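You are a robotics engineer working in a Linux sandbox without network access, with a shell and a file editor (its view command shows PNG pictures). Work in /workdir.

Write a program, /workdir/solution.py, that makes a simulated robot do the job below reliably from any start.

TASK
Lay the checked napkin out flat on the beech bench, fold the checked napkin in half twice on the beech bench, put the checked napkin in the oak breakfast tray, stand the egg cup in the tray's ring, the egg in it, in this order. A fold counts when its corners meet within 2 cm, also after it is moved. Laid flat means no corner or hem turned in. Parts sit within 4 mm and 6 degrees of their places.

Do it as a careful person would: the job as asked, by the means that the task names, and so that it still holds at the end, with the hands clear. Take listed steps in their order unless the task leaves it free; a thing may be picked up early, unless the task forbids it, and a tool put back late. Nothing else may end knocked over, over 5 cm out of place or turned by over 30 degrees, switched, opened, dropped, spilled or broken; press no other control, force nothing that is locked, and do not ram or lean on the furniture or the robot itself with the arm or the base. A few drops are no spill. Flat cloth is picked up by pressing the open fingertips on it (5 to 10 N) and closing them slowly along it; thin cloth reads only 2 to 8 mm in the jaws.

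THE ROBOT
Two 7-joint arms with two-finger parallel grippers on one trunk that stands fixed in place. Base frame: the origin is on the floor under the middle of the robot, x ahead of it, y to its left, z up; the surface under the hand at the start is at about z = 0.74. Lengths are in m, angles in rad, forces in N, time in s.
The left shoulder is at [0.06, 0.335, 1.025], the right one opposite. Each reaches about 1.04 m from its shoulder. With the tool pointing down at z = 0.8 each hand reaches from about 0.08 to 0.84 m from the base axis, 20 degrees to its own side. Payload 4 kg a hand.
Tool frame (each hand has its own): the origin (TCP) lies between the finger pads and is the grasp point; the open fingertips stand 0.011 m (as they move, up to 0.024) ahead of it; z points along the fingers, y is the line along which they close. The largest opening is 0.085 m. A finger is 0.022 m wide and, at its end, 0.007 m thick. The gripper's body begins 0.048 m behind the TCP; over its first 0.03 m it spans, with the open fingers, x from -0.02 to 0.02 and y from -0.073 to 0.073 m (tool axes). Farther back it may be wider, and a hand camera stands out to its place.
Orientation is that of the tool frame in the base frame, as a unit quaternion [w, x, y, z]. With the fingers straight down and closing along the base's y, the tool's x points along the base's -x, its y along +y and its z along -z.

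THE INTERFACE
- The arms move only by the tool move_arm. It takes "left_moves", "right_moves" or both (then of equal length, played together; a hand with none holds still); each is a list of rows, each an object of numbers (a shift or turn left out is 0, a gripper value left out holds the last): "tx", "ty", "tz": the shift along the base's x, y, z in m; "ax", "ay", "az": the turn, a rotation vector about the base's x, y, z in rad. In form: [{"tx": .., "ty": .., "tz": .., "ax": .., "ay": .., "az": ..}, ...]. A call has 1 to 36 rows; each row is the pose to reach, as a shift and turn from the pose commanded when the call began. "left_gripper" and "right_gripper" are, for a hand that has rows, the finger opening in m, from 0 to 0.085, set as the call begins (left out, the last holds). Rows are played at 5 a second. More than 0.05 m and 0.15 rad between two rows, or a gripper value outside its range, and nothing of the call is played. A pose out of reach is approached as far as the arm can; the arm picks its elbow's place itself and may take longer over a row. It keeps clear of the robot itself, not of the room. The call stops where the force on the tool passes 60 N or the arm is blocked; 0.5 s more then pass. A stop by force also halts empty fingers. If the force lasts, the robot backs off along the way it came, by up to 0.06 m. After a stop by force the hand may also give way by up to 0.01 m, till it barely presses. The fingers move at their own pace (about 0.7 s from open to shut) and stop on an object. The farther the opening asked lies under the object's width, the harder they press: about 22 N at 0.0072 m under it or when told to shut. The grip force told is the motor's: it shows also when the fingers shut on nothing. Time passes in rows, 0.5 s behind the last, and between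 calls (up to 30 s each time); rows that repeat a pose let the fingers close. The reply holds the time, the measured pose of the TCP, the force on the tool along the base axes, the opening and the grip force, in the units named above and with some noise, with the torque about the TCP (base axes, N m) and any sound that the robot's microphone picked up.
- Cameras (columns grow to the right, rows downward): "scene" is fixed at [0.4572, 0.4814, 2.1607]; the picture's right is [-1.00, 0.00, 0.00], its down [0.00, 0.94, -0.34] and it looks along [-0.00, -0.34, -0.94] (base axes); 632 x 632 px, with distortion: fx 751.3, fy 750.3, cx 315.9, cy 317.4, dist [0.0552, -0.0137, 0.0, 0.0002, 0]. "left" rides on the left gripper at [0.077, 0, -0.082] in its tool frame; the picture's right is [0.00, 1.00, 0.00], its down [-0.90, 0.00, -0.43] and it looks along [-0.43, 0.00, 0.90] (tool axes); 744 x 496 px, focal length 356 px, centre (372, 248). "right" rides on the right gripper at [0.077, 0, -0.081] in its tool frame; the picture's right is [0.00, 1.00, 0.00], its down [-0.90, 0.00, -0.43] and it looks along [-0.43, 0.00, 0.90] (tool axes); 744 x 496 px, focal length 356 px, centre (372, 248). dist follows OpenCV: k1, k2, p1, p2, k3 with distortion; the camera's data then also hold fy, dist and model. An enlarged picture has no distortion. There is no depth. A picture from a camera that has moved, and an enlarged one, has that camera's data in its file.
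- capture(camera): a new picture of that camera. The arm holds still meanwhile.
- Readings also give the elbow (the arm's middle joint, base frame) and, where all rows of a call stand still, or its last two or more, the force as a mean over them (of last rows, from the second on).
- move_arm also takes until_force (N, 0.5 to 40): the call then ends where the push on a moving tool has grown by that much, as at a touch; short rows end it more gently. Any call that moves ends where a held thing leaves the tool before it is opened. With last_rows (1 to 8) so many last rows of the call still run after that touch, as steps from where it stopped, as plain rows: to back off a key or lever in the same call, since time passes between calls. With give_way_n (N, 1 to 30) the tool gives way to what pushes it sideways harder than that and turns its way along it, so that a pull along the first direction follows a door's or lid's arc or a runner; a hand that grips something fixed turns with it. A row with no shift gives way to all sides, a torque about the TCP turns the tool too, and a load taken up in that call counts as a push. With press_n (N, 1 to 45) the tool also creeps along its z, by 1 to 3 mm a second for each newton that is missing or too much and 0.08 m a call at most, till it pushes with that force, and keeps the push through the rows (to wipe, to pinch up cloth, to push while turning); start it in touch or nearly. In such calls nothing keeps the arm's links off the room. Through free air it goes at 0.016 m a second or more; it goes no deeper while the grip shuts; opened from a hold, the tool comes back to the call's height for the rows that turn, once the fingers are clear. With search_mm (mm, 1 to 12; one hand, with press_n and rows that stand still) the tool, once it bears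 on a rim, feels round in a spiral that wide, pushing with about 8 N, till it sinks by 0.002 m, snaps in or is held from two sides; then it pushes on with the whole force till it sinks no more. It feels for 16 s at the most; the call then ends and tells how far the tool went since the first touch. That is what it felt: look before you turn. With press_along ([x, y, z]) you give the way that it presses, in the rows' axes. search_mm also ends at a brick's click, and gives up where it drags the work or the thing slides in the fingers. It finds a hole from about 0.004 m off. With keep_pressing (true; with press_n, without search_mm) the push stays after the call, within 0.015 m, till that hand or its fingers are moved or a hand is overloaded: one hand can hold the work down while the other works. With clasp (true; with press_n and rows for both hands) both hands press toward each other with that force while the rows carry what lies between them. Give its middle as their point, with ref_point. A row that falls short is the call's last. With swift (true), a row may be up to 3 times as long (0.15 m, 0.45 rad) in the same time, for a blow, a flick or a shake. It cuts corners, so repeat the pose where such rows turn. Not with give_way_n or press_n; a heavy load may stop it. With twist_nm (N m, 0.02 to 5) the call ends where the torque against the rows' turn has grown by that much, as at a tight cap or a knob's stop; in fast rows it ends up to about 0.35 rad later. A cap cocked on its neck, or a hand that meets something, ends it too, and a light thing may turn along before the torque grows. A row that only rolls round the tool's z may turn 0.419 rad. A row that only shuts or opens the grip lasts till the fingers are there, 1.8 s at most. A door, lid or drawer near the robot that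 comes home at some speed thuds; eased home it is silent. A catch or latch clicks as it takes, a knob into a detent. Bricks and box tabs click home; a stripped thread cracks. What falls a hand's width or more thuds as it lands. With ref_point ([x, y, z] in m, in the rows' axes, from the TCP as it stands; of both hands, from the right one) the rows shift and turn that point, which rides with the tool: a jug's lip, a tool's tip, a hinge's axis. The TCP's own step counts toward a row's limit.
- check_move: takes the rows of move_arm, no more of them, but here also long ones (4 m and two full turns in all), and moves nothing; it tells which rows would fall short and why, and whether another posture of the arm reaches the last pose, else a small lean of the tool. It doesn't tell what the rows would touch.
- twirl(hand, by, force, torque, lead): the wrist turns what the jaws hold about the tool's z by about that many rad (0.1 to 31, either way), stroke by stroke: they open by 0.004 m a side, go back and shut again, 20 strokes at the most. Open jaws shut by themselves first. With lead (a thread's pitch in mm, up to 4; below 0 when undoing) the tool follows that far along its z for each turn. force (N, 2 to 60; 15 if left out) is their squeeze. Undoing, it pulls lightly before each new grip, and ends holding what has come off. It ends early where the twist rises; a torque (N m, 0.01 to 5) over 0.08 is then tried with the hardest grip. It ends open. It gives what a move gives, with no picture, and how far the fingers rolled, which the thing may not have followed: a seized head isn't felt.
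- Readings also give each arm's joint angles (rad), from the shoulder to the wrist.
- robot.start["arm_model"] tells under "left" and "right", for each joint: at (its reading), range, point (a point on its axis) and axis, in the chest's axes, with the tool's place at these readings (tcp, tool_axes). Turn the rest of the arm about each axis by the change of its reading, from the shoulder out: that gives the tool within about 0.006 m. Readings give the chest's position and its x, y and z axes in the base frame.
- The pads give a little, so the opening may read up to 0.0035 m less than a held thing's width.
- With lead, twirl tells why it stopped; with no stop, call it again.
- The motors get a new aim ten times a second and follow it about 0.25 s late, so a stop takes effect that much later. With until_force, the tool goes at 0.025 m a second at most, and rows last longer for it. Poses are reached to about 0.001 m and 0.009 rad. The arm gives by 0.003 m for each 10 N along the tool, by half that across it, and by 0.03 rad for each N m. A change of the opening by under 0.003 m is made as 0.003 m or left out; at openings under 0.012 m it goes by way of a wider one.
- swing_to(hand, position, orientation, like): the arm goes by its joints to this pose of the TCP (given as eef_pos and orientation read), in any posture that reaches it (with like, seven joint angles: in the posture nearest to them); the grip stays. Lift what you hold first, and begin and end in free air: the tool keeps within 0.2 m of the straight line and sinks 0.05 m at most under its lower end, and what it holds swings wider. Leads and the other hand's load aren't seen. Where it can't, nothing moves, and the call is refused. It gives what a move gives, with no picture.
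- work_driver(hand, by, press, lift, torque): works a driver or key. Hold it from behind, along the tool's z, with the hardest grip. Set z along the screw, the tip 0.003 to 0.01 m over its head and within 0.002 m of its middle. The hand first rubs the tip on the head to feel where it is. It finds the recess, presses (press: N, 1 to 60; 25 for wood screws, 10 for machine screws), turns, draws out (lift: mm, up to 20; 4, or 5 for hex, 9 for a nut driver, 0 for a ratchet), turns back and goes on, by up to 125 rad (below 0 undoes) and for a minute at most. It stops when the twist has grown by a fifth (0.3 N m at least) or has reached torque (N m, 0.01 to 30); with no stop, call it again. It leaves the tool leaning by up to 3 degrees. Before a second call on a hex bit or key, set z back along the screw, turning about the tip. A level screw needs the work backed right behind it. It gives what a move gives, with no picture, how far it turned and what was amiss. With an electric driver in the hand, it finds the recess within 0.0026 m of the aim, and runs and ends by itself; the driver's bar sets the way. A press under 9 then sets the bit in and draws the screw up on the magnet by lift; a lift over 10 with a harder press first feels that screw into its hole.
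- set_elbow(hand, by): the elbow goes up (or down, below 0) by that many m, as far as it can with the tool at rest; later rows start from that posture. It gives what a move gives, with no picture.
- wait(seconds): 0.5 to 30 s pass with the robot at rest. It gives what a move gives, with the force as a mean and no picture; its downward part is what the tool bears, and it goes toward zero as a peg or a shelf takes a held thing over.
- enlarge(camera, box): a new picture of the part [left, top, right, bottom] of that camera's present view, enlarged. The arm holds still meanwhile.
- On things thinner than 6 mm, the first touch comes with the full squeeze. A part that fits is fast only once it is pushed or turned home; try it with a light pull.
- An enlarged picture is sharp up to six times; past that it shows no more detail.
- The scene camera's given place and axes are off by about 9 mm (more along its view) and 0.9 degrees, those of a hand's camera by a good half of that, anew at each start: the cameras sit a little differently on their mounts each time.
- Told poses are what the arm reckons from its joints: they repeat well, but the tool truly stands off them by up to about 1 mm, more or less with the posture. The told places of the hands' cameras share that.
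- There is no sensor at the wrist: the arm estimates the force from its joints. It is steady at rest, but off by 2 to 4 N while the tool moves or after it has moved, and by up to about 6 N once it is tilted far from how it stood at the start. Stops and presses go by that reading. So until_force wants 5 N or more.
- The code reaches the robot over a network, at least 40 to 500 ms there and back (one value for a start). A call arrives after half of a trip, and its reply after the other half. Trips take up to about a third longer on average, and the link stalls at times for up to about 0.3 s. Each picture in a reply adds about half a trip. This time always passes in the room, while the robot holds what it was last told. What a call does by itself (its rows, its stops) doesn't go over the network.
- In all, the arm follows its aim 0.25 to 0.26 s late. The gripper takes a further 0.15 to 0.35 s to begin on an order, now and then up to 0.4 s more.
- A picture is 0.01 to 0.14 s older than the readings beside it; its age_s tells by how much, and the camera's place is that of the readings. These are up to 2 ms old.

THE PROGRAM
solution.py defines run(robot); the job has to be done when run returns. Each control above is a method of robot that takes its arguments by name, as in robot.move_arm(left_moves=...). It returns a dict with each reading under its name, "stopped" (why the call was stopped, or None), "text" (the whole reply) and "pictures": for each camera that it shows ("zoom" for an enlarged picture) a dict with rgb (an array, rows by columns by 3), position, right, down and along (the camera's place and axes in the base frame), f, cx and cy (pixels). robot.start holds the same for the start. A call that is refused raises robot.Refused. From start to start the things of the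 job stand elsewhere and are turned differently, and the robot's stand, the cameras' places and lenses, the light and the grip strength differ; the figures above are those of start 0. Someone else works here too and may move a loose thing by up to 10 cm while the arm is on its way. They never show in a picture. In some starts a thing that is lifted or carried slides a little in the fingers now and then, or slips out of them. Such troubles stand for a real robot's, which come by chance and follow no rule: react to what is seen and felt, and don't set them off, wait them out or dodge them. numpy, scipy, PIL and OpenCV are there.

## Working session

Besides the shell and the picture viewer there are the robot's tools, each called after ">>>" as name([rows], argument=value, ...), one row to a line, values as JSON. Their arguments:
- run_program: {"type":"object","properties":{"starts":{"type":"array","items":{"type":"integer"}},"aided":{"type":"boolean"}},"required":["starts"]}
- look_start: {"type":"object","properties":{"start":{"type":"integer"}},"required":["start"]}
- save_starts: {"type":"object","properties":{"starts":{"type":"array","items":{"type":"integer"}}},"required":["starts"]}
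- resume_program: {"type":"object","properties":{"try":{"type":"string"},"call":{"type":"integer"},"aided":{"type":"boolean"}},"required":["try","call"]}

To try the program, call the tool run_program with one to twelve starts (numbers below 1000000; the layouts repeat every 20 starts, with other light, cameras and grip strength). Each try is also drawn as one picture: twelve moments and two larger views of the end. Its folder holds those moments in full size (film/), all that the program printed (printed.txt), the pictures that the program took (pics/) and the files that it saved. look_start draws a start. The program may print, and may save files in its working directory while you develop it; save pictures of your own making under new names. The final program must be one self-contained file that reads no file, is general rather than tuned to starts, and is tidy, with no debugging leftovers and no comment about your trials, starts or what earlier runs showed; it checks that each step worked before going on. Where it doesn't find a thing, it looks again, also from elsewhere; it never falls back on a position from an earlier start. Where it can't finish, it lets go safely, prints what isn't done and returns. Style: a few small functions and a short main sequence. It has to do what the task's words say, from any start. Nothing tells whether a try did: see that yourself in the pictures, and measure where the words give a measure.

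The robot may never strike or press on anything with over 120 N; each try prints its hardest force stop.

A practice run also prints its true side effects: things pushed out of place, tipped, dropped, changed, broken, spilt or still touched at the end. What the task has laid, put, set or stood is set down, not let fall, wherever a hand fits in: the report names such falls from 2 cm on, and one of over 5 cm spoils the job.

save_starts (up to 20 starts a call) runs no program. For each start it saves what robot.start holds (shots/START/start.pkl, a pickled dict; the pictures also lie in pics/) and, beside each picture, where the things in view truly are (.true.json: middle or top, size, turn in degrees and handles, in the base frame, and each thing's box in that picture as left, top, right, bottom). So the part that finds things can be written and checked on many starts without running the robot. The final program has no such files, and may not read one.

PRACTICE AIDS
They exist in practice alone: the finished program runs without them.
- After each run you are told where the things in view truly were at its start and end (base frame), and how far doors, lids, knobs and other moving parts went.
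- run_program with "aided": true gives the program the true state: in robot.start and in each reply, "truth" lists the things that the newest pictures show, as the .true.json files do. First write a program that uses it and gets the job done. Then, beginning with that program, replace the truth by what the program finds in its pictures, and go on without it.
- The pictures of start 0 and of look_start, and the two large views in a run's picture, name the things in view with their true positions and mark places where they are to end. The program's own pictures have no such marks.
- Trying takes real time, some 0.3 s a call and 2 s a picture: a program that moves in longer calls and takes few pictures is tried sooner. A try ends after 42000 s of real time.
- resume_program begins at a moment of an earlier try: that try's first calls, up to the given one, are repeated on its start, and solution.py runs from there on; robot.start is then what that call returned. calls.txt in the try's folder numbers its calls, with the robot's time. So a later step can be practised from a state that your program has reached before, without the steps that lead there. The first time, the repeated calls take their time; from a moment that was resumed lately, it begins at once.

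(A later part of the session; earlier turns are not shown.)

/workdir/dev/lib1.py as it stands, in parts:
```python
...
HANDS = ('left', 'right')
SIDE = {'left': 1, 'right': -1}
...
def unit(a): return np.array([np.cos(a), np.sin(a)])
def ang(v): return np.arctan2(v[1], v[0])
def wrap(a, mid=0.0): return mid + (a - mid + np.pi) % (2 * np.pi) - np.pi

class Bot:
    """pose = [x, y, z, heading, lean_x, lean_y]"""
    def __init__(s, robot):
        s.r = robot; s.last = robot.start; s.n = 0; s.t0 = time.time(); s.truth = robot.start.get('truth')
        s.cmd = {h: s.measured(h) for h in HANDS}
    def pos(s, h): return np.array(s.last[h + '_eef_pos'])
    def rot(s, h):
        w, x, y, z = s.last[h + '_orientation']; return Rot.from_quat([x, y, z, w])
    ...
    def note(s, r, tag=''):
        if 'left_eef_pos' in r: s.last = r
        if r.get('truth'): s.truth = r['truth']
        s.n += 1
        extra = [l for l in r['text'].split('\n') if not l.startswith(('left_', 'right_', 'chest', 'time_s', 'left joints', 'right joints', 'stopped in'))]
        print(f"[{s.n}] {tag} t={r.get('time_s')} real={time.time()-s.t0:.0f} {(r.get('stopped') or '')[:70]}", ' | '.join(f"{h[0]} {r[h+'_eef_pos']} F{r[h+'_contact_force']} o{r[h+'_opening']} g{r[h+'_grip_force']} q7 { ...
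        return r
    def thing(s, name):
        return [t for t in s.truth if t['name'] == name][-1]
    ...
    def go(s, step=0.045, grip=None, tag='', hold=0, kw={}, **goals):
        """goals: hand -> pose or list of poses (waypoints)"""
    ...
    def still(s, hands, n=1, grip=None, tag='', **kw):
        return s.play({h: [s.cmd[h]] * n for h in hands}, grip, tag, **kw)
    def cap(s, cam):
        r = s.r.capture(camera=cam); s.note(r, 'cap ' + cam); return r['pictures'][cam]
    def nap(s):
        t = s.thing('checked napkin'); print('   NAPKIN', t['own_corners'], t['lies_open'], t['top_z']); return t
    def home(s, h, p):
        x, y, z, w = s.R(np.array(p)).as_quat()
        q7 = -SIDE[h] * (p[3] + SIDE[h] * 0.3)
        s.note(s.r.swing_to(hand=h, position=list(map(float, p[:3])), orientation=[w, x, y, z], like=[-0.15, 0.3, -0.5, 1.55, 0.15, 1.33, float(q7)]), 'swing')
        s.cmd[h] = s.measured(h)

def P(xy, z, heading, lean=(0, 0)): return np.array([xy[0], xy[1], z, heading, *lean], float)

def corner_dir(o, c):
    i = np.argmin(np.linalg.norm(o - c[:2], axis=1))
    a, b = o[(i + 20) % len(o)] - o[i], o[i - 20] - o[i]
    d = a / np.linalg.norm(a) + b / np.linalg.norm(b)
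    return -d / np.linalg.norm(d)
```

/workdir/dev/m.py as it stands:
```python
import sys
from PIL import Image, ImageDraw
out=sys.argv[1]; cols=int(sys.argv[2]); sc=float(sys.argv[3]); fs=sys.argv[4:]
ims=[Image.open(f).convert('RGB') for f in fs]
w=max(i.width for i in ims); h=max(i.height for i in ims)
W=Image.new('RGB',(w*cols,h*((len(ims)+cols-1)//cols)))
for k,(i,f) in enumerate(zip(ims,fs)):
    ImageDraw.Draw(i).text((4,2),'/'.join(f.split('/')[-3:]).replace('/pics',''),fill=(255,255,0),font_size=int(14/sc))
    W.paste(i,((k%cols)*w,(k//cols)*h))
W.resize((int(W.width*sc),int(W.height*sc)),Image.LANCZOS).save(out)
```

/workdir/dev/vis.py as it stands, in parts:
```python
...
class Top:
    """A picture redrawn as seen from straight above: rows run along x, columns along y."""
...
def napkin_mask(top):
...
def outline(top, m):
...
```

```bash
cd /workdir; ls runs; for d in $(ls -d runs/* | tail -3); do echo $d; stat -c %y $d/film.png; cut -c1-330 $d/printed.txt; ls $d/pics | grep png | tr '\n' ' '; done
```

```text
002_start0
003_start0
003_start4
003_start9
runs/003_start0
1970-01-01 00:00:00.000000000 +0000
   NAPKIN [[0.707, -0.352, 0.74], [0.75, -0.432, 0.742], [0.629, -0.442, 0.74], [0.566, -0.247, 0.741]] 0.27 0.796
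{'left': array([ 4.43400000e-01,  1.22800000e-01,  1.05190000e+00, -3.14159265e+00,
        1.99999933e-03,  0.00000000e+00]), 'right': array([ 0.488     , -0.2391    ,  1.0596    ,  3.14159265,  0.        ,
        0.        ])} 1.6184654663915174
[1]  t=3.7 real=8  l [0.4503, 0.449, 1.0494] F[0.3, -2.0, 0.6] o0.085 g0.1 q7 1.822 | r [0.567, -0.2777, 0.8498] F[-0.2, 0.7, -0.5] o0.0355 g0.1 q7 1.143 
[2]  t=4.7 real=11  l [0.4503, 0.449, 1.0496] F[0.1, -1.1, 0.0] o0.085 g0.0 q7 1.822 | r [0.5678, -0.277, 0.7696] F[0.8, 0.6, 0.1] o0.0355 g0.1 q7 1.086 
[3] press t=5.7 real=16  l [0.4503, 0.449, 1.0495] F[0.1, -1.2, 0.0] o0.085 g0.2 q7 1.822 | r [0.5673, -0.277, 0.7644] F[0.9, -0.4, 1.5] o0.0355 g0.0 q7 1.08 
[4] shut t=11.5 real=48  l [0.4503, 0.449, 1.0496] F[0.0, -1.1, -0.1] o0.085 g0.2 q7 1.822 | r [0.5679, -0.2767, 0.7652] F[0.8, 1.1, 5.9] o0.0016 g1.4 q7 1.082 
[5] hang t=18.9 real=63  l [0.4501, 0.449, 1.0497] F[-0.5, -0.6, 0.2] o0.085 g0.0 q7 1.822 | r [0.5341, 0.0889, 1.2584] F[-0.3, -0.7, -0.2] o0.0008 g0.2 q7 -2.271 
[6] cap left t=None real=65   
   NAPKIN [[0.707, -0.352, 0.74], [0.75, -0.432, 0.742], [0.629, -0.442, 0.74], [0.566, -0.241, 0.744]] 0.28 0.795
[7] lay t=23.7 real=73  l [0.4502, 0.4489, 1.0496] F[-0.5, -0.1, -0.5] o0.085 g0.0 q7 1.822 | r [0.6043, -0.4106, 0.8494] F[-0.7, 0.5, -0.4] o0.0008 g0.0 q7 -1.391 
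[8]  t=27.1 real=79  l [0.5656, 0.0406, 1.0515] F[-2.5, -0.3, -2.1] o0.085 g0.0 q7 0.948 | r [0.6043, -0.41, 0.8493] F[-0.4, 0.6, 0.2] o0.0008 g0.0 q7 -1.393 
[9] cap left t=None real=80   
   NAPKIN [[0.707, -0.352, 0.74], [0.75, -0.432, 0.742], [0.629, -0.442, 0.74], [0.566, -0.241, 0.744]] 0.28 0.795
[10] cap scene t=None real=82   
000_left.png 000_right.png 000_scene.png 009_left.png 013_left.png 014_scene.png runs/003_start4
1970-01-01 00:00:00.000000000 +0000
   NAPKIN [[0.682, -0.119, 0.741], [0.749, -0.199, 0.747], [0.635, -0.222, 0.764], [0.526, -0.049, 0.743]] 0.21 0.829
{'left': array([ 4.96400000e-01,  2.19800000e-01,  9.91600000e-01, -3.14559265e+00,
        3.99998267e-06,  1.99999133e-03]), 'right': array([ 0.5213    , -0.153     ,  1.0037    ,  3.14159265,  0.        ,
        0.        ])} 2.0900391429294594
[1]  t=3.0 real=6  l [0.4498, 0.4509, 1.0508] F[-0.7, 1.5, 0.2] o0.0853 g0.1 q7 1.794 | r [0.541, -0.0749, 0.8492] F[-0.8, -1.7, -0.6] o0.0352 g0.0 q7 1.41 
[2]  t=4.2 real=11  l [0.45, 0.4501, 1.0502] F[-1.1, -0.3, 1.6] o0.0853 g0.1 q7 1.794 | r [0.5409, -0.0758, 0.7692] F[-1.4, 3.1, -2.4] o0.0352 g0.0 q7 1.381 
[3] press t=5.3 real=18  l [0.45, 0.4501, 1.0502] F[-1.0, -0.3, 1.6] o0.0853 g0.2 q7 1.794 | r [0.5423, -0.0749, 0.7649] F[-1.7, 2.1, 5.9] o0.0352 g0.2 q7 1.377 
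[4] shut t=7.7 real=37  l [0.45, 0.4501, 1.0502] F[-0.9, -0.3, 1.5] o0.0853 g0.1 q7 1.794 | r [0.5432, -0.0739, 0.766] F[0.1, 1.9, 7.2] o0.0016 g43.7 q7 1.372 
[5] hang t=15.6 real=80  l [0.4501, 0.4501, 1.0502] F[-0.8, 0.2, -0.5] o0.0853 g0.1 q7 1.794 | r [0.533, 0.0989, 1.2571] F[0.6, 1.7, -1.5] o0.0016 g43.5 q7 -2.176 
[6] hang t=16.4 real=86  l [0.4501, 0.4501, 1.0502] F[-0.8, 0.1, -0.5] o0.0853 g0.0 q7 1.794 | r [0.5327, 0.0987, 1.2574] F[0.6, 1.7, -1.5] o0.0016 g43.9 q7 -2.176 
[7] cap left t=None real=88   
   NAPKIN [[0.545, 0.087, 0.929], [0.51, 0.174, 0.82], [0.546, 0.092, 0.979], [0.587, 0.124, 1.212]] 0.1 1.255
[8] lay t=20.7 real=111  l [0.4499, 0.4502, 1.0503] F[0.4, -0.1, 0.4] o0.0853 g0.0 q7 1.794 | r [0.6026, -0.4015, 0.8472] F[1.8, 0.8, 0.8] o0.0016 g43.4 q7 -1.189 
[9]  t=23.4 real=137  l [0.5646, 0.0493, 1.0501] F[-0.5, 0.6, 0.9] o0.0853 g0.1 q7 0.929 | r [0.6025, -0.4011, 0.847] F[1.5, 2.1, -0.4] o0.0016 g43.9 q7 -1.19 
[10] cap left t=None real=139   
   NAPKIN [[0.576, -0.166, 0.741], [0.526, 0.019, 0.742], [0.566, -0.261, 0.742], [0.634, -0.39, 0.773]] 0.44 0.837
[11] cap scene t=None real=143   
000_left.png 000_right.png 000_scene.png 009_left.png 013_left.png 014_scene.png runs/003_start9
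1970-01-01 00:00:00.000000000 +0000
   NAPKIN [[0.687, -0.331, 0.741], [0.738, -0.406, 0.743], [0.624, -0.445, 0.74], [0.543, -0.239, 0.741]] 0.31 0.798
{'left': array([ 0.5314    ,  0.1135    ,  0.9841    , -3.14159265,  0.        ,
        0.        ]), 'right': array([ 4.73000000e-01, -4.12100000e-01,  1.04920000e+00, -3.14159265e+00,
        1.99999933e-03,  0.00000000e+00])} 1.6697501128246481
[1] swing t=12.3 real=22  l [0.5314, 0.1135, 0.9841] F[-0.3, -0.2, -0.2] o0.0853 g0.1 q7 2.475 | r [0.5456, -0.2692, 0.9501] F[2.3, -1.3, 0.8] o0.0853 g0.1 q7 1.421 
[2]  t=15.8 real=30  l [0.451, 0.4494, 1.0499] F[-1.4, 0.5, -0.9] o0.0853 g0.1 q7 1.836 | r [0.5466, -0.2686, 0.8499] F[1.2, -0.6, 0.9] o0.0356 g0.0 q7 1.386 
[3]  t=16.8 real=33  l [0.4509, 0.4496, 1.0498] F[-1.4, 0.7, -1.3] o0.0853 g0.2 q7 1.836 | r [0.5471, -0.2684, 0.7685] F[0.2, -0.5, 0.7] o0.0356 g0.1 q7 1.351 
[4] press t=17.8 real=38  l [0.4509, 0.4495, 1.0498] F[-1.3, 0.6, -1.1] o0.0853 g0.1 q7 1.836 | r [0.5468, -0.2687, 0.7644] F[0.2, -0.1, 3.6] o0.0356 g0.7 q7 1.347 
[5] shut t=20.0 real=49  l [0.4508, 0.4496, 1.0499] F[-1.4, 0.7, -1.0] o0.0853 g0.1 q7 1.836 | r [0.5467, -0.2686, 0.7652] F[-1.3, -1.7, 6.8] o0.0 g24.9 q7 1.344 
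[6] hang t=24.1 real=58  l [0.4509, 0.4496, 1.0499] F[-1.2, 1.2, -0.8] o0.0853 g0.0 q7 1.836 | r [0.4842, 0.0404, 1.2589] F[-0.2, -0.5, 0.0] o0.0 g24.8 q7 0.819 
[7] cap left t=None real=61   
   NAPKIN [[0.687, -0.331, 0.741], [0.738, -0.406, 0.743], [0.624, -0.445, 0.74], [0.54, -0.229, 0.741]] 0.32 0.796
[8] lay t=29.0 real=69  l [0.4509, 0.4495, 1.0498] F[-1.7, 0.6, -0.5] o0.0853 g0.1 q7 1.836 | r [0.5547, -0.4596, 0.8496] F[0.8, 1.2, -0.4] o0.0 g24.8 q7 2.098 
[9]  t=32.5 real=76  l [0.5158, -0.0093, 1.0508] F[-0.6, -0.3, 1.0] o0.0853 g0.0 q7 0.82 | r [0.5549, -0.4594, 0.8497] F[0.9, 0.6, -0.4] o0.0 g24.9 q7 2.098 
[10] cap left t=None real=78   
   NAPKIN [[0.687, -0.331, 0.741], [0.738, -0.406, 0.743], [0.624, -0.445, 0.74], [0.54, -0.229, 0.741]] 0.32 0.796
[11] cap scene t=None real=79   
000_left.png 000_right.png 000_scene.png 010_left.png 014_left.png 015_scene.png 
```

```bash
cd /workdir/runs/003_start4/pics; python3 /workdir/dev/m.py /tmp/a.png 3 0.85 009_left.png 013_left.png 014_scene.png
```

```text
(no output)
```

View /tmp/a.png

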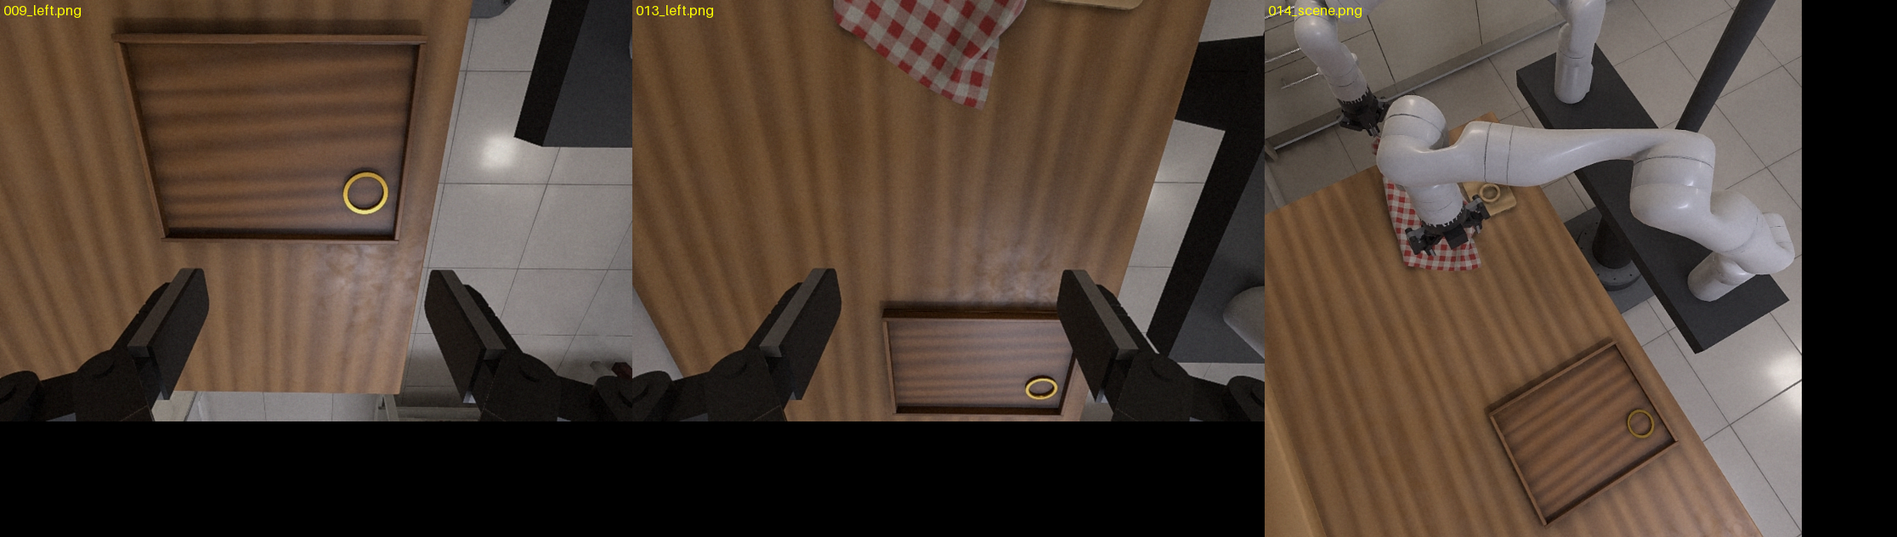

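```bash
cd /workdir && python3 - <<'E'
s=open('dev/lib1.py').read()
s=s.replace('''        print(f"[{s.n}] {tag} t=''','''        s.log.write(f"[{s.n}] {tag} t=''').replace('''extra if 'left_eef_pos' in r and extra else '')
''','''str(extra if 'left_eef_pos' in r and extra else '') + '\\n'); s.log.flush()
        if 'left_eef_pos' in r and extra: print(s.n, tag, extra)
''').replace('''[:70]}", ' | '.join''','''[:70]} " + ' | '.join''').replace('''in r), str(extra''','''in r) + str(extra''').replace("s.r = robot;","s.log = open('log.txt', 'w'); s.r = robot;")
open('dev/lib1.py','w').write(s)
import pickle
print({s:round(pickle.load(open(f'shots/{s}/start.pkl','rb'))['right_eef_pos'][1],3) for s in range(20)})
E
cat > dev/ids.py <<'E'
def which(b):
    ys = [-0.2391,-0.2194,-0.2834,-0.241,-0.153,-0.2023,-0.1347,-0.1628,-0.2582,-0.4121,-0.2229,-0.4264,-0.3681,-0.3654,-0.2865,-0.2474,-0.2358,-0.2509,-0.3796,-0.1173]
    return int(np.argmin(abs(np.array(ys) - b.pos('right')[1])))
E
cat > dev/e3.py <<'E'
# name: (turn of camera from the tip direction, inset along camera dir, inset along closing dir, open, steps, press)
V = {
 'across35 o40 steps': (0, 0.035, 0, 0.04, (0.03, 0.02, 0.0), 7),
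 'across35 o40 direct': (0, 0.035, 0, 0.04, (0.0,), 7),
 'across30 o30 steps': (0, 0.030, 0, 0.03, (0.02, 0.012, 0.0), 7),
 'along25 o35 steps': (np.pi/2, 0, 0.025, 0.035, (0.025, 0.015, 0.0), 7),
 'along12 o45 steps': (np.pi/2, 0, 0.012, 0.045, (0.03, 0.015, 0.0), 7),
 'hem20 o30 steps': (np.pi/4, 0.016, 0.022, 0.03, (0.02, 0.012, 0.0), 7),
 'hem20 o30 direct': (np.pi/4, 0.016, 0.022, 0.03, (0.0,), 7),
 'hem5 o40 steps': (np.pi/4, 0.016, 0.005, 0.04, (0.028, 0.015, 0.0), 7),
 'hem14 o18 direct': (np.pi/4, 0.016, 0.015, 0.018, (0.0,), 7),
}
N = list(V)
PLAN = {1: (0, 5, 3), 3: (1, 7, 2), 7: (5, 1, 4), 14: (3, 6, 0), 19: (7, 8, 1), 15: (8, 4, 6)}
def run(robot):
    b = Bot(robot); k = which(b)
    t = b.thing('checked napkin')
    pic = robot.start['pictures']['right']
    try:
        r = robot.move_arm(left_moves=[{'ty': 0.0, 'gripper': 0.07}, {'ty': 0.0, 'gripper': 0.06}]); print('gripper rows', r['left_opening']); b.n += 1
    except robot.Refused as e: print('refused', e)
    for v in PLAN[k]:
        turn, ia, ib, op, steps, press = V[N[v]]
        t = b.thing('checked napkin'); c = np.array(t['own_corners'][3])
        top = Top(pic, t['centre'], 0.22)
        psi = ang(corner_dir(outline(top, napkin_mask(top)), c)) % (2 * np.pi) - turn
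        p = c[:2] - ia * unit(psi) - ib * unit(psi + np.pi / 2)
        b.go(right=[P(p, 0.82, psi), P(p, 0.768, psi)], left=[P((0.45, 0.45), 1.05, -np.pi/2)] * 2, grip={'right': op, 'left': 0.085})
        b.still(['right'], 4, press_n=press, tag='press'); t0 = b.last['time_s']
        b.cap('right')
        for g in steps: r = b.still(['right'], 2, grip=g, press_n=press, tag='shut')
        t1 = b.last['time_s']; o, f = r['right_opening'], r['right_grip_force']
        b.cap('right')
        r = b.go(right=P(p, 0.80, psi), step=0.02)
        b.cap('right'); c2 = np.array(b.thing('checked napkin')['own_corners'][3])
        print(N[v], 'took %.1f' % (t1 - t0), 'shut', o, f, 'lifted', r['right_opening'], r['right_grip_force'], 'corner in tool', np.round(b.rot('right').inv().apply(c2 - b.pos('right')), 3), 'z', c2[2])
        b.go(right=P(p, 0.768, psi), step=0.02)
        b.still(['right'], 1, grip=0.04)
        b.go(right=P(p + 0.04 * unit(psi), 0.98, psi), grip=0.085)
        pic = b.cap('right')
        print('    moved', np.round(np.array(b.thing('checked napkin')['own_corners'][3]) - c, 3))
E
cat dev/vis.py dev/lib1.py dev/ids.py dev/e3.py > solution.py; python3 -m py_compile solution.py
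```

```text
{0: -0.239, 1: -0.219, 2: -0.283, 3: -0.241, 4: -0.153, 5: -0.202, 6: -0.135, 7: -0.163, 8: -0.258, 9: -0.412, 10: -0.223, 11: -0.426, 12: -0.368, 13: -0.365, 14: -0.286, 15: -0.247, 16: -0.236, 17: -0.251, 18: -0.38, 19: -0.117}
```

>>> run_program(starts=[1,3,7,14,19,15], aided=true)

```text
start 1: the program ran to its end; ended at 62 s after 40 calls; force stops 0; side effects: none; picture: runs/004_start1/film.png
truly, at the start (base frame, m): checked napkin middle [0.663, -0.198, 0.757], its own corners [[0.692, -0.161, 0.741], [0.765, -0.231, 0.741], [0.7, -0.305, 0.741], [0.517, -0.113, 0.741]], 31% lying open; beech bench top [0.685, 0.24, 0.74], turned -90.0 degrees; oak breakfast tray top [0.543, 0.42, 0.746], turned -90.0 degrees; egg cup middle [0.369, -0.265, 0.771], turned -38.0 degrees; boiled egg middle [0.369, -0.183, 0.777], turned 56.0 degrees; egg board middle [0.415, -0.24, 0.752], turned 0.0 degrees; oak breakfast tray middle [0.505, 0.42, 0.751], turned -90.0 degrees
truly, at the end (base frame, m): checked napkin middle [0.66, -0.194, 0.756], its own corners [[0.692, -0.161, 0.741], [0.765, -0.232, 0.742], [0.701, -0.305, 0.741], [0.511, -0.094, 0.741]], 34% lying open; beech bench top [0.685, 0.24, 0.74], turned -90.0 degrees; oak breakfast tray top [0.543, 0.42, 0.746], turned -90.0 degrees; egg cup middle [0.369, -0.265, 0.771], turned -38.0 degrees; boiled egg middle [0.369, -0.183, 0.777], turned 56.0 degrees; egg board middle [0.415, -0.24, 0.752], turned 0.0 degrees; oak breakfast tray middle [0.505, 0.42, 0.751], turned -90.0 degrees
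refused a row must be an object with the names that the interface gives
across35 o40 steps took 9.9 shut 0.002 7.7 lifted 0.002 8.1 corner in tool [ 0.033 -0.003  0.008] z 0.791
    moved [0.005 0.01  0.014]
hem20 o30 steps took 9.6 shut 0.0012 0.3 lifted 0.0 26.7 corner in tool [ 0.019 -0.027  0.059] z 0.741
    moved [-0.006  0.004 -0.014]
along25 o35 steps took 5.4 shut 0.002 32.9 lifted 0.002 33.1 corner in tool [ 0.001 -0.007  0.033] z 0.765
    moved [-0.005  0.005  0.   ]

start 3: the program ran to its end; ended at 58 s after 38 calls; force stops 0; side effects: none; picture: runs/004_start3/film.png
truly, at the start (base frame, m): checked napkin middle [0.678, -0.306, 0.758], its own corners [[0.712, -0.262, 0.74], [0.785, -0.334, 0.745], [0.676, -0.399, 0.741], [0.541, -0.22, 0.741]], 28% lying open; beech bench top [0.685, 0.19, 0.74], turned -90.0 degrees; oak breakfast tray top [0.543, 0.37, 0.746], turned -90.0 degrees; egg cup middle [0.37, -0.343, 0.771], turned -147.0 degrees; boiled egg middle [0.401, -0.243, 0.777], turned 5.0 degrees; egg board middle [0.405, -0.288, 0.752], turned 5.0 degrees; oak breakfast tray middle [0.505, 0.37, 0.751], turned -90.0 degrees
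truly, at the end (base frame, m): checked napkin middle [0.671, -0.303, 0.758], its own corners [[0.712, -0.262, 0.74], [0.785, -0.333, 0.745], [0.675, -0.401, 0.74], [0.528, -0.202, 0.741]], 33% lying open; beech bench top [0.685, 0.19, 0.74], turned -90.0 degrees; oak breakfast tray top [0.543, 0.37, 0.746], turned -90.0 degrees; egg cup middle [0.37, -0.343, 0.771], turned -147.0 degrees; boiled egg middle [0.401, -0.243, 0.777], turned 5.0 degrees; egg board middle [0.405, -0.288, 0.752], turned 5.0 degrees; oak breakfast tray middle [0.505, 0.37, 0.751], turned -90.0 degrees
refused a row must be an object with the names that the interface gives
across35 o40 direct took 6.4 shut 0.0024 4.6 lifted 0.0024 3.5 corner in tool [0.026 0.009 0.007] z 0.792
    moved [-0.006  0.007  0.   ]
hem5 o40 steps took 5.3 shut 0.0015 34.9 lifted 0.0015 34.9 corner in tool [ 0.014 -0.001  0.027] z 0.771
    moved [-0.003  0.002  0.   ]
across30 o30 steps took 9.5 shut 0.002 17.7 lifted 0.002 16.9 corner in tool [0.032 0.002 0.017] z 0.781
    moved [-0.004  0.009  0.   ]

start 7: the program ran to its end; ended at 52 s after 38 calls; force stops 0; side effects: none; picture: runs/004_start7/film.png
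truly, at the start (base frame, m): checked napkin middle [0.586, -0.203, 0.758], its own corners [[0.624, -0.159, 0.741], [0.69, -0.226, 0.741], [0.589, -0.291, 0.74], [0.45, -0.105, 0.741]], 28% lying open; beech bench top [0.585, 0.24, 0.74], turned -90.0 degrees; oak breakfast tray top [0.443, 0.42, 0.746], turned -90.0 degrees; egg cup middle [0.288, -0.276, 0.771], turned 8.0 degrees; boiled egg middle [0.275, -0.187, 0.777], turned 8.0 degrees; oak breakfast tray middle [0.405, 0.42, 0.751], turned -90.0 degrees; egg board middle [0.282, -0.232, 0.752], turned 8.0 degrees
truly, at the end (base frame, m): checked napkin middle [0.584, -0.198, 0.758], its own corners [[0.624, -0.159, 0.741], [0.69, -0.226, 0.741], [0.595, -0.296, 0.741], [0.463, -0.071, 0.741]], 34% lying open; beech bench top [0.585, 0.24, 0.74], turned -90.0 degrees; oak breakfast tray top [0.443, 0.42, 0.746], turned -90.0 degrees; egg cup middle [0.288, -0.276, 0.771], turned 8.0 degrees; boiled egg middle [0.275, -0.187, 0.777], turned 8.0 degrees; oak breakfast tray middle [0.405, 0.42, 0.751], turned -90.0 degrees; egg board middle [0.282, -0.232, 0.752], turned 8.0 degrees
refused a row must be an object with the names that the interface gives
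hem20 o30 steps took 8.6 shut 0.0016 3.1 lifted 0.0016 2.5 corner in tool [ 0.022 -0.019  0.036] z 0.763
    moved [0.01  0.012 0.   ]
across35 o40 direct took 5.9 shut 0.0026 4.6 lifted 0.0026 3.9 corner in tool [0.036 0.002 0.01 ] z 0.79
    moved [0.01  0.02  0.004]
along12 o45 steps took 5.8 shut 0.0016 22.0 lifted 0.0016 21.8 corner in tool [-0.005 -0.001  0.022] z 0.778
    moved [-0.007  0.002 -0.004]

start 14: the program ran to its end; ended at 47 s after 38 calls; force stops 0; side effects: none; picture: runs/004_start14/film.png
truly, at the start (base frame, m): checked napkin middle [0.579, -0.349, 0.758], its own corners [[0.608, -0.276, 0.745], [0.68, -0.346, 0.743], [0.608, -0.473, 0.741], [0.411, -0.302, 0.741]], 30% lying open; beech bench top [0.585, 0.19, 0.74], turned -90.0 degrees; oak breakfast tray top [0.443, 0.37, 0.746], turned -90.0 degrees; egg cup middle [0.299, -0.333, 0.771], turned -8.0 degrees; boiled egg middle [0.312, -0.244, 0.777], turned -8.0 degrees; oak breakfast tray middle [0.405, 0.37, 0.751], turned -90.0 degrees; egg board middle [0.305, -0.288, 0.752], turned -8.0 degrees
truly, at the end (base frame, m): checked napkin middle [0.57, -0.346, 0.757], its own corners [[0.608, -0.274, 0.745], [0.679, -0.345, 0.743], [0.612, -0.48, 0.741], [0.387, -0.31, 0.759]], 36% lying open; beech bench top [0.585, 0.19, 0.74], turned -90.0 degrees; oak breakfast tray top [0.443, 0.37, 0.746], turned -90.0 degrees; egg cup middle [0.299, -0.333, 0.771], turned -8.0 degrees; boiled egg middle [0.312, -0.244, 0.777], turned -8.0 degrees; egg board middle [0.305, -0.288, 0.752], turned -8.0 degrees; oak breakfast tray middle [0.405, 0.37, 0.751], turned -90.0 degrees
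refused a row must be an object with the names that the interface gives
along25 o35 steps took 4.7 shut 0.0021 27.6 lifted 0.0021 27.7 corner in tool [ 0.    -0.005  0.034] z 0.766
    moved [-0.006  0.005  0.   ]
hem20 o30 direct took 2.2 shut 0.0084 27.5 lifted 0.0024 10.6 corner in tool [ 0.015 -0.012  0.037] z 0.763
    moved [-0.004  0.004  0.   ]
across35 o40 steps took 9.1 shut 0.0021 11.7 lifted 0.0021 11.9 corner in tool [ 0.028 -0.015  0.013] z 0.788
    moved [-0.014 -0.017  0.018]

start 19: the program ran to its end; ended at 53 s after 36 calls; force stops 0; side effects: none; picture: runs/004_start19/film.png
truly, at the start (base frame, m): checked napkin middle [0.681, -0.225, 0.757], its own corners [[0.708, -0.175, 0.74], [0.768, -0.281, 0.754], [0.668, -0.316, 0.741], [0.555, -0.125, 0.742]], 30% lying open; beech bench top [0.685, 0.29, 0.74], turned -90.0 degrees; oak breakfast tray top [0.543, 0.47, 0.746], turned -90.0 degrees; egg cup middle [0.37, -0.221, 0.771], turned 134.0 degrees; boiled egg middle [0.414, -0.144, 0.777], turned 1.0 degrees; oak breakfast tray middle [0.505, 0.47, 0.751], turned -90.0 degrees; egg board middle [0.415, -0.189, 0.752], turned 1.0 degrees
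truly, at the end (base frame, m): checked napkin middle [0.67, -0.222, 0.756], its own corners [[0.708, -0.18, 0.74], [0.769, -0.279, 0.753], [0.663, -0.312, 0.741], [0.519, -0.11, 0.753]], 38% lying open; beech bench top [0.685, 0.29, 0.74], turned -90.0 degrees; oak breakfast tray top [0.543, 0.47, 0.746], turned -90.0 degrees; egg cup middle [0.37, -0.221, 0.771], turned 134.0 degrees; boiled egg middle [0.414, -0.144, 0.777], turned 1.0 degrees; egg board middle [0.415, -0.189, 0.752], turned 1.0 degrees; oak breakfast tray middle [0.505, 0.47, 0.751], turned -90.0 degrees
refused a row must be an object with the names that the interface gives
hem5 o40 steps took 5.9 shut 0.002 38.8 lifted 0.002 39.2 corner in tool [ 0.002 -0.007  0.036] z 0.763
    moved [-0.021 -0.008 -0.001]
hem14 o18 direct took 6.3 shut 0.0 1.2 lifted 0.0 0.1 corner in tool [ 0.022 -0.02   0.058] z 0.741
    moved [-0.018  0.012  0.001]
across35 o40 direct took 6.3 shut 0.002 4.9 lifted 0.002 4.2 corner in tool [0.027 0.001 0.007] z 0.791
    moved [0.003 0.011 0.011]

start 15: the program ran to its end; ended at 51 s after 36 calls; force stops 0; side effects: none; picture: runs/004_start15/film.png
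truly, at the start (base frame, m): checked napkin middle [0.567, -0.25, 0.759], its own corners [[0.603, -0.198, 0.741], [0.666, -0.286, 0.742], [0.574, -0.322, 0.742], [0.423, -0.172, 0.741]], 27% lying open; beech bench top [0.585, 0.24, 0.74], turned -90.0 degrees; oak breakfast tray top [0.443, 0.42, 0.746], turned -90.0 degrees; egg cup middle [0.279, -0.292, 0.771], turned 57.0 degrees; boiled egg middle [0.301, -0.194, 0.777], turned 2.0 degrees; egg board middle [0.303, -0.239, 0.752], turned 2.0 degrees; oak breakfast tray middle [0.405, 0.42, 0.751], turned -90.0 degrees
truly, at the end (base frame, m): checked napkin middle [0.561, -0.248, 0.759], its own corners [[0.603, -0.198, 0.741], [0.666, -0.286, 0.743], [0.573, -0.322, 0.742], [0.419, -0.179, 0.741]], 32% lying open; beech bench top [0.585, 0.24, 0.74], turned -90.0 degrees; oak breakfast tray top [0.443, 0.42, 0.746], turned -90.0 degrees; egg cup middle [0.279, -0.292, 0.771], turned 57.0 degrees; boiled egg middle [0.301, -0.194, 0.777], turned 2.0 degrees; egg board middle [0.303, -0.239, 0.752], turned 2.0 degrees; oak breakfast tray middle [0.405, 0.42, 0.751], turned -90.0 degrees
refused a row must be an object with the names that the interface gives
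hem14 o18 direct took 2.8 shut 0.0 35.2 lifted 0.0 35.2 corner in tool [ 0.017 -0.019  0.059] z 0.741
    moved [-0.003  0.002  0.   ]
along12 o45 steps took 9.8 shut 0.002 9.3 lifted 0.002 9.2 corner in tool [ 0.    -0.     0.025] z 0.775
    moved [ 0.006 -0.007  0.   ]
hem20 o30 direct took 2.1 shut 0.0 31.7 lifted 0.0 31.3 corner in tool [ 0.018 -0.014  0.059] z 0.741
    moved [-0.007 -0.002  0.   ]
```

```bash
cd /workdir; ls runs runs/004_start1; tail -qn1 runs/004*/log.txt | cut -c1-50
```

```text
runs:
002_start0
003_start0
003_start4
003_start9
004_start1
004_start14
004_start15
004_start19
004_start3
004_start7

runs/004_start1:
calls.txt
film
film.png
log.txt
pics
printed.txt
solution.py
[39] cap right t=None real=397  
[37] cap right t=None real=359  
[35] cap right t=None real=319  
[35] cap right t=None real=363  
[37] cap right t=None real=414  
[37] cap right t=None real=353  
```

```bash
cd /workdir/runs; ls 004_start15/pics/*_right.png 004_start3/pics/*_right.png | xargs -n1 basename | tr '\n' ' '; a=($(ls 004_start15/pics/*_right.png)); b=($(ls 004_start3/pics/*_right.png)); c=($(ls 004_start14/pics/*_right.png)); python3 /workdir/dev/m.py /tmp/a.png 4 0.62 ${a[@]:5:8} ${b[@]:1:8} ${c[@]:1:4}; grep -E "shut|press" 004_start15/log.txt | cut -d'|' -f1,2 | sed 's/ l \[.*|//'
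```

```text
000_right.png 004_right.png 006_right.png 008_right.png 013_right.png 017_right.png 023_right.png 025_right.png 030_right.png 034_right.png 036_right.png 038_right.png 043_right.png 000_right.png 004_right.png 007_right.png 009_right.png 014_right.png 018_right.png 023_right.png 025_right.png 030_right.png 033_right.png 039_right.png 041_right.png 046_right.png [2] press t=5.2 real=14  r [0.4367, -0.1895, 0.7652] F[-0.6, 0.7, 7.3] o0.0181 g0.0 q7 0.731
[4] shut t=8.0 real=31  r [0.4369, -0.1891, 0.7649] F[-1.9, 1.1, 6.8] o0.0 g35.2 q7 0.726
[13] press t=18.1 real=89  r [0.4273, -0.1784, 0.7632] F[-1.0, 0.0, 7.3] o0.0456 g0.7 q7 0.101
[15] shut t=20.5 real=113  r [0.4279, -0.1783, 0.7647] F[-0.3, 2.7, 5.8] o0.0312 g0.5 q7 0.099
[16] shut t=22.1 real=132  r [0.4288, -0.1791, 0.7655] F[-0.2, -1.1, 7.3] o0.0153 g0.8 q7 0.101
[17] shut t=27.9 real=197  r [0.4284, -0.1787, 0.7654] F[0.7, 0.0, 7.8] o0.002 g9.3 q7 0.103
[26] press t=42.6 real=270  r [0.4039, -0.1606, 0.7647] F[-2.0, -1.4, 6.0] o0.0304 g0.3 q7 2.993
[28] shut t=44.7 real=289  r [0.4049, -0.1602, 0.7652] F[-0.5, 1.0, 7.6] o0.0 g31.7 q7 3.002
```

View /tmp/a.png

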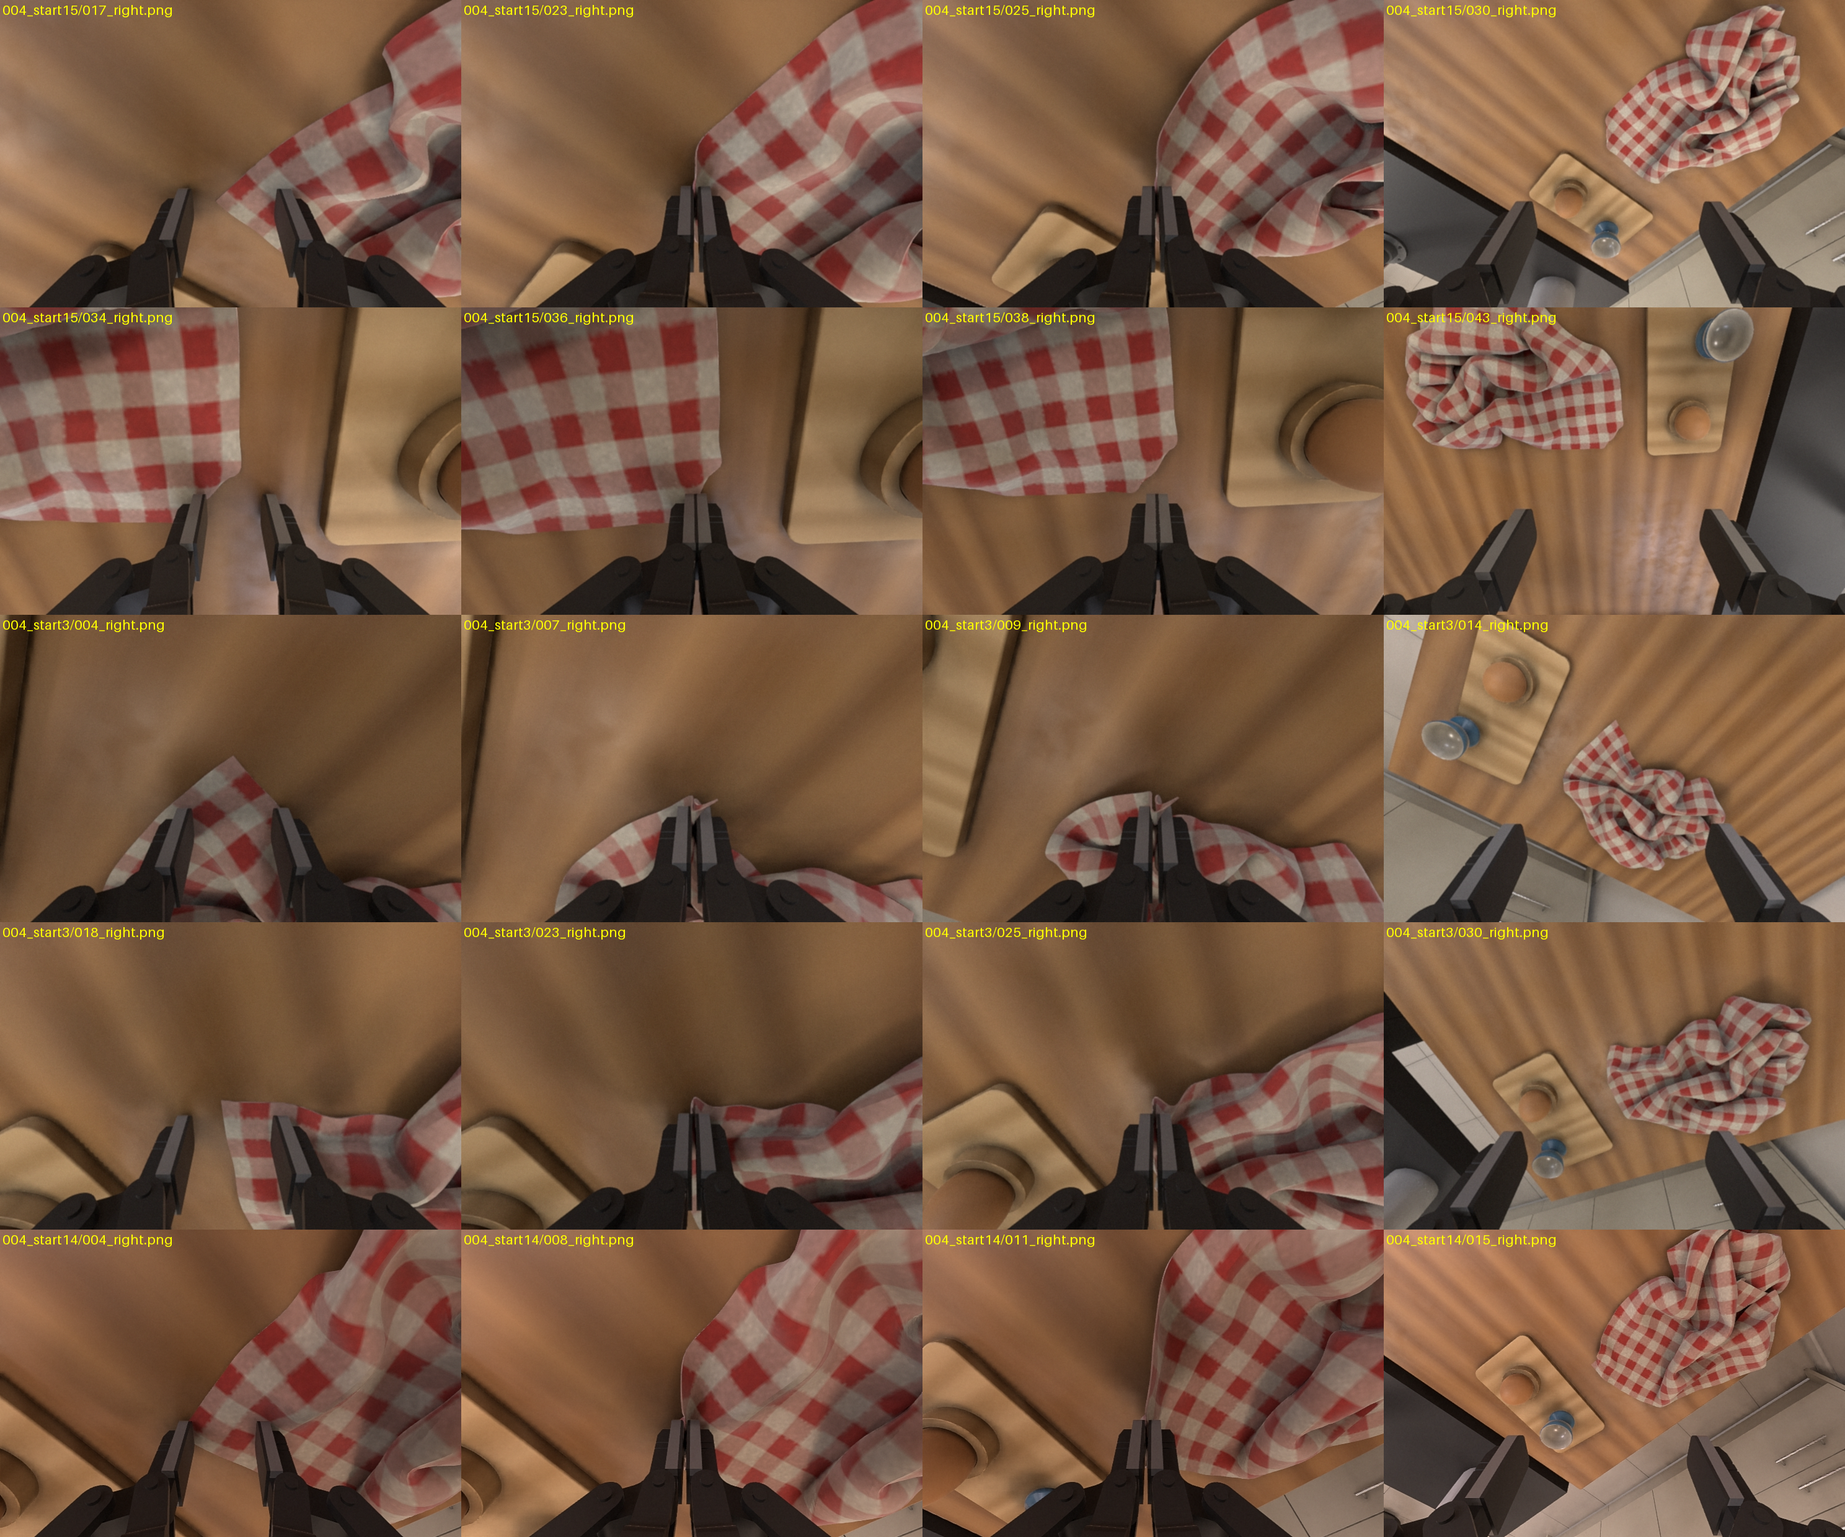

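```bash
cd /workdir && cat > dev/act1.py <<'E'
def fit_heading(h, p, psi):
    mid = ang(np.array(p[:2]) - [0.06, SIDE[h] * 0.335]) - SIDE[h] * 0.3
    return wrap(psi, mid)

def pinch(b, spots, op=0.04, steps=(0.027, 0.014, 0.0), press=7, z0=0.768):
    b.go(**{h: [P(p, 0.83, p[3], p[4:]), P(p, z0, p[3], p[4:])] for h, p in spots.items()}, grip=op)
    b.still(spots, 4, press_n=press, tag='press')
    for g in steps: r = b.still(spots, 1, grip=g, press_n=press, tag='shut')
    print('pinch', {h: (r[h + '_opening'], r[h + '_grip_force']) for h in spots})

def release(b, hands, op=0.045, press=True):
    if press:
        b.still(hands, 3, press_n=4, tag='press')
        b.still(hands, 2, grip=op, press_n=4, tag='open')
    else: b.still(hands, 2, grip=op)
    b.go(**{h: b.cmd[h] + [0, 0, 0.06, 0, 0, 0] for h in hands})

def look(b, h, xy, heading, z=1.15):
    p = np.array(xy) + 0.05 * unit(heading)
    return P(p, z, heading)
E
cat > dev/e4.py <<'E'
def run(robot):
    b = Bot(robot); k = which(b)
    t = b.thing('checked napkin'); bx, by, _ = b.thing('beech bench')['top']
    c = np.array(t['own_corners'][3])
    top = Top(robot.start['pictures']['right'], t['centre'], 0.22)
    d = corner_dir(outline(top, napkin_mask(top)), c); psi = ang(d) % (2 * np.pi)
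    p = c[:2] - 0.035 * d
    if b.cmd['right'][3] < 0: b.home('right', P(p, 0.95, psi))
    b.go(right=P(p, 0.88, psi), left=P((0.45, 0.45), 1.1, -np.pi/2), grip={'right': 0.04, 'left': 0.085})
    pinch(b, {'right': P(p, 0, psi)})
    yh = min(by - 0.05, 0.1)
    h2 = -np.pi / 2
    r = b.go(right=[P(p, 0.95, psi - 0.5), P((bx - 0.15, yh), 1.26, h2, (0.4, 0.45))], left=[P((0.45, 0.45), 1.1, -np.pi/2), P((0.45, 0.45), 1.1, 1.3)], hold=2, tag='hang', grip={'right': 0.0, 'left': 0.085})
    print('hang', r['right_opening'], r['right_grip_force'])
    b.go(right=[P((bx - 0.14, yh - 0.06), 1.19, h2, (0.3, 0.35)), P((bx - 0.06, yh - 0.5), 0.83, h2)], step=0.04, tag='lay')
    b.go(left=P((bx - 0.12, yh - 0.06), 1.08, 1.3))
    pic = b.cap('left'); t = b.nap()
    C = np.array(t['own_corners'][1])
    top = Top(pic, C, 0.25); o = outline(top, napkin_mask(top))
    i = np.argmin(np.linalg.norm(o - C[:2], axis=1))
    cand = [(o[(i + s * 115) % len(o)], o[(i + s * 135) % len(o)] - o[(i + s * 95) % len(o)], s) for s in (1, -1)]
    q, e, s = max(cand, key=lambda a: a[0][0])     # far hem
    out = ang(e) - s * np.pi / 2
    q = q - 0.02 * unit(out); out = fit_heading('left', q, out)
    pinch(b, {'left': P(q, 0, out)})
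    span = np.linalg.norm(b.pos('left') - b.pos('right')) - 0.005
    print('span', span)
    xn = bx - 0.395
    def pair(x, y, z, lean=0.0, rot=0.0):
        v = unit(np.pi / 2 + rot) * span / 2
        return dict(left=P((x + v[0], y + v[1]), z, 1.0 + rot, (lean, 0)), right=P((x - v[0], y - v[1]), z, h2 + rot, (lean, 0)))
    def via(*ps): return {h: [p[h] for p in ps] for h in HANDS}
    mid = (b.pos('left') + b.pos('right')) / 2
    yc = by - 0.24
    b.go(**via(pair(mid[0], mid[1], 0.95), pair(xn + 0.07, yc, 1.12)), hold=2, step=0.04, tag='lift')
    b.cap('scene'); b.nap()
    b.go(**via(pair(xn + 0.09, yc, 1.06), pair(xn + 0.36, yc, 0.80), pair(xn + 0.41, yc, 0.775)), step=0.03, tag='lay2')
    release(b, HANDS, press=False)
    b.go(left=P((0.45, 0.45), 1.05, 0), right=look(b, 'right', (xn + 0.25, yc), 0), grip=0.085)
    b.cap('right'); b.nap()
E
cat dev/vis.py dev/lib1.py dev/ids.py dev/act1.py dev/e4.py > solution.py; python3 -m py_compile solution.py
```

```text
(no output)
```

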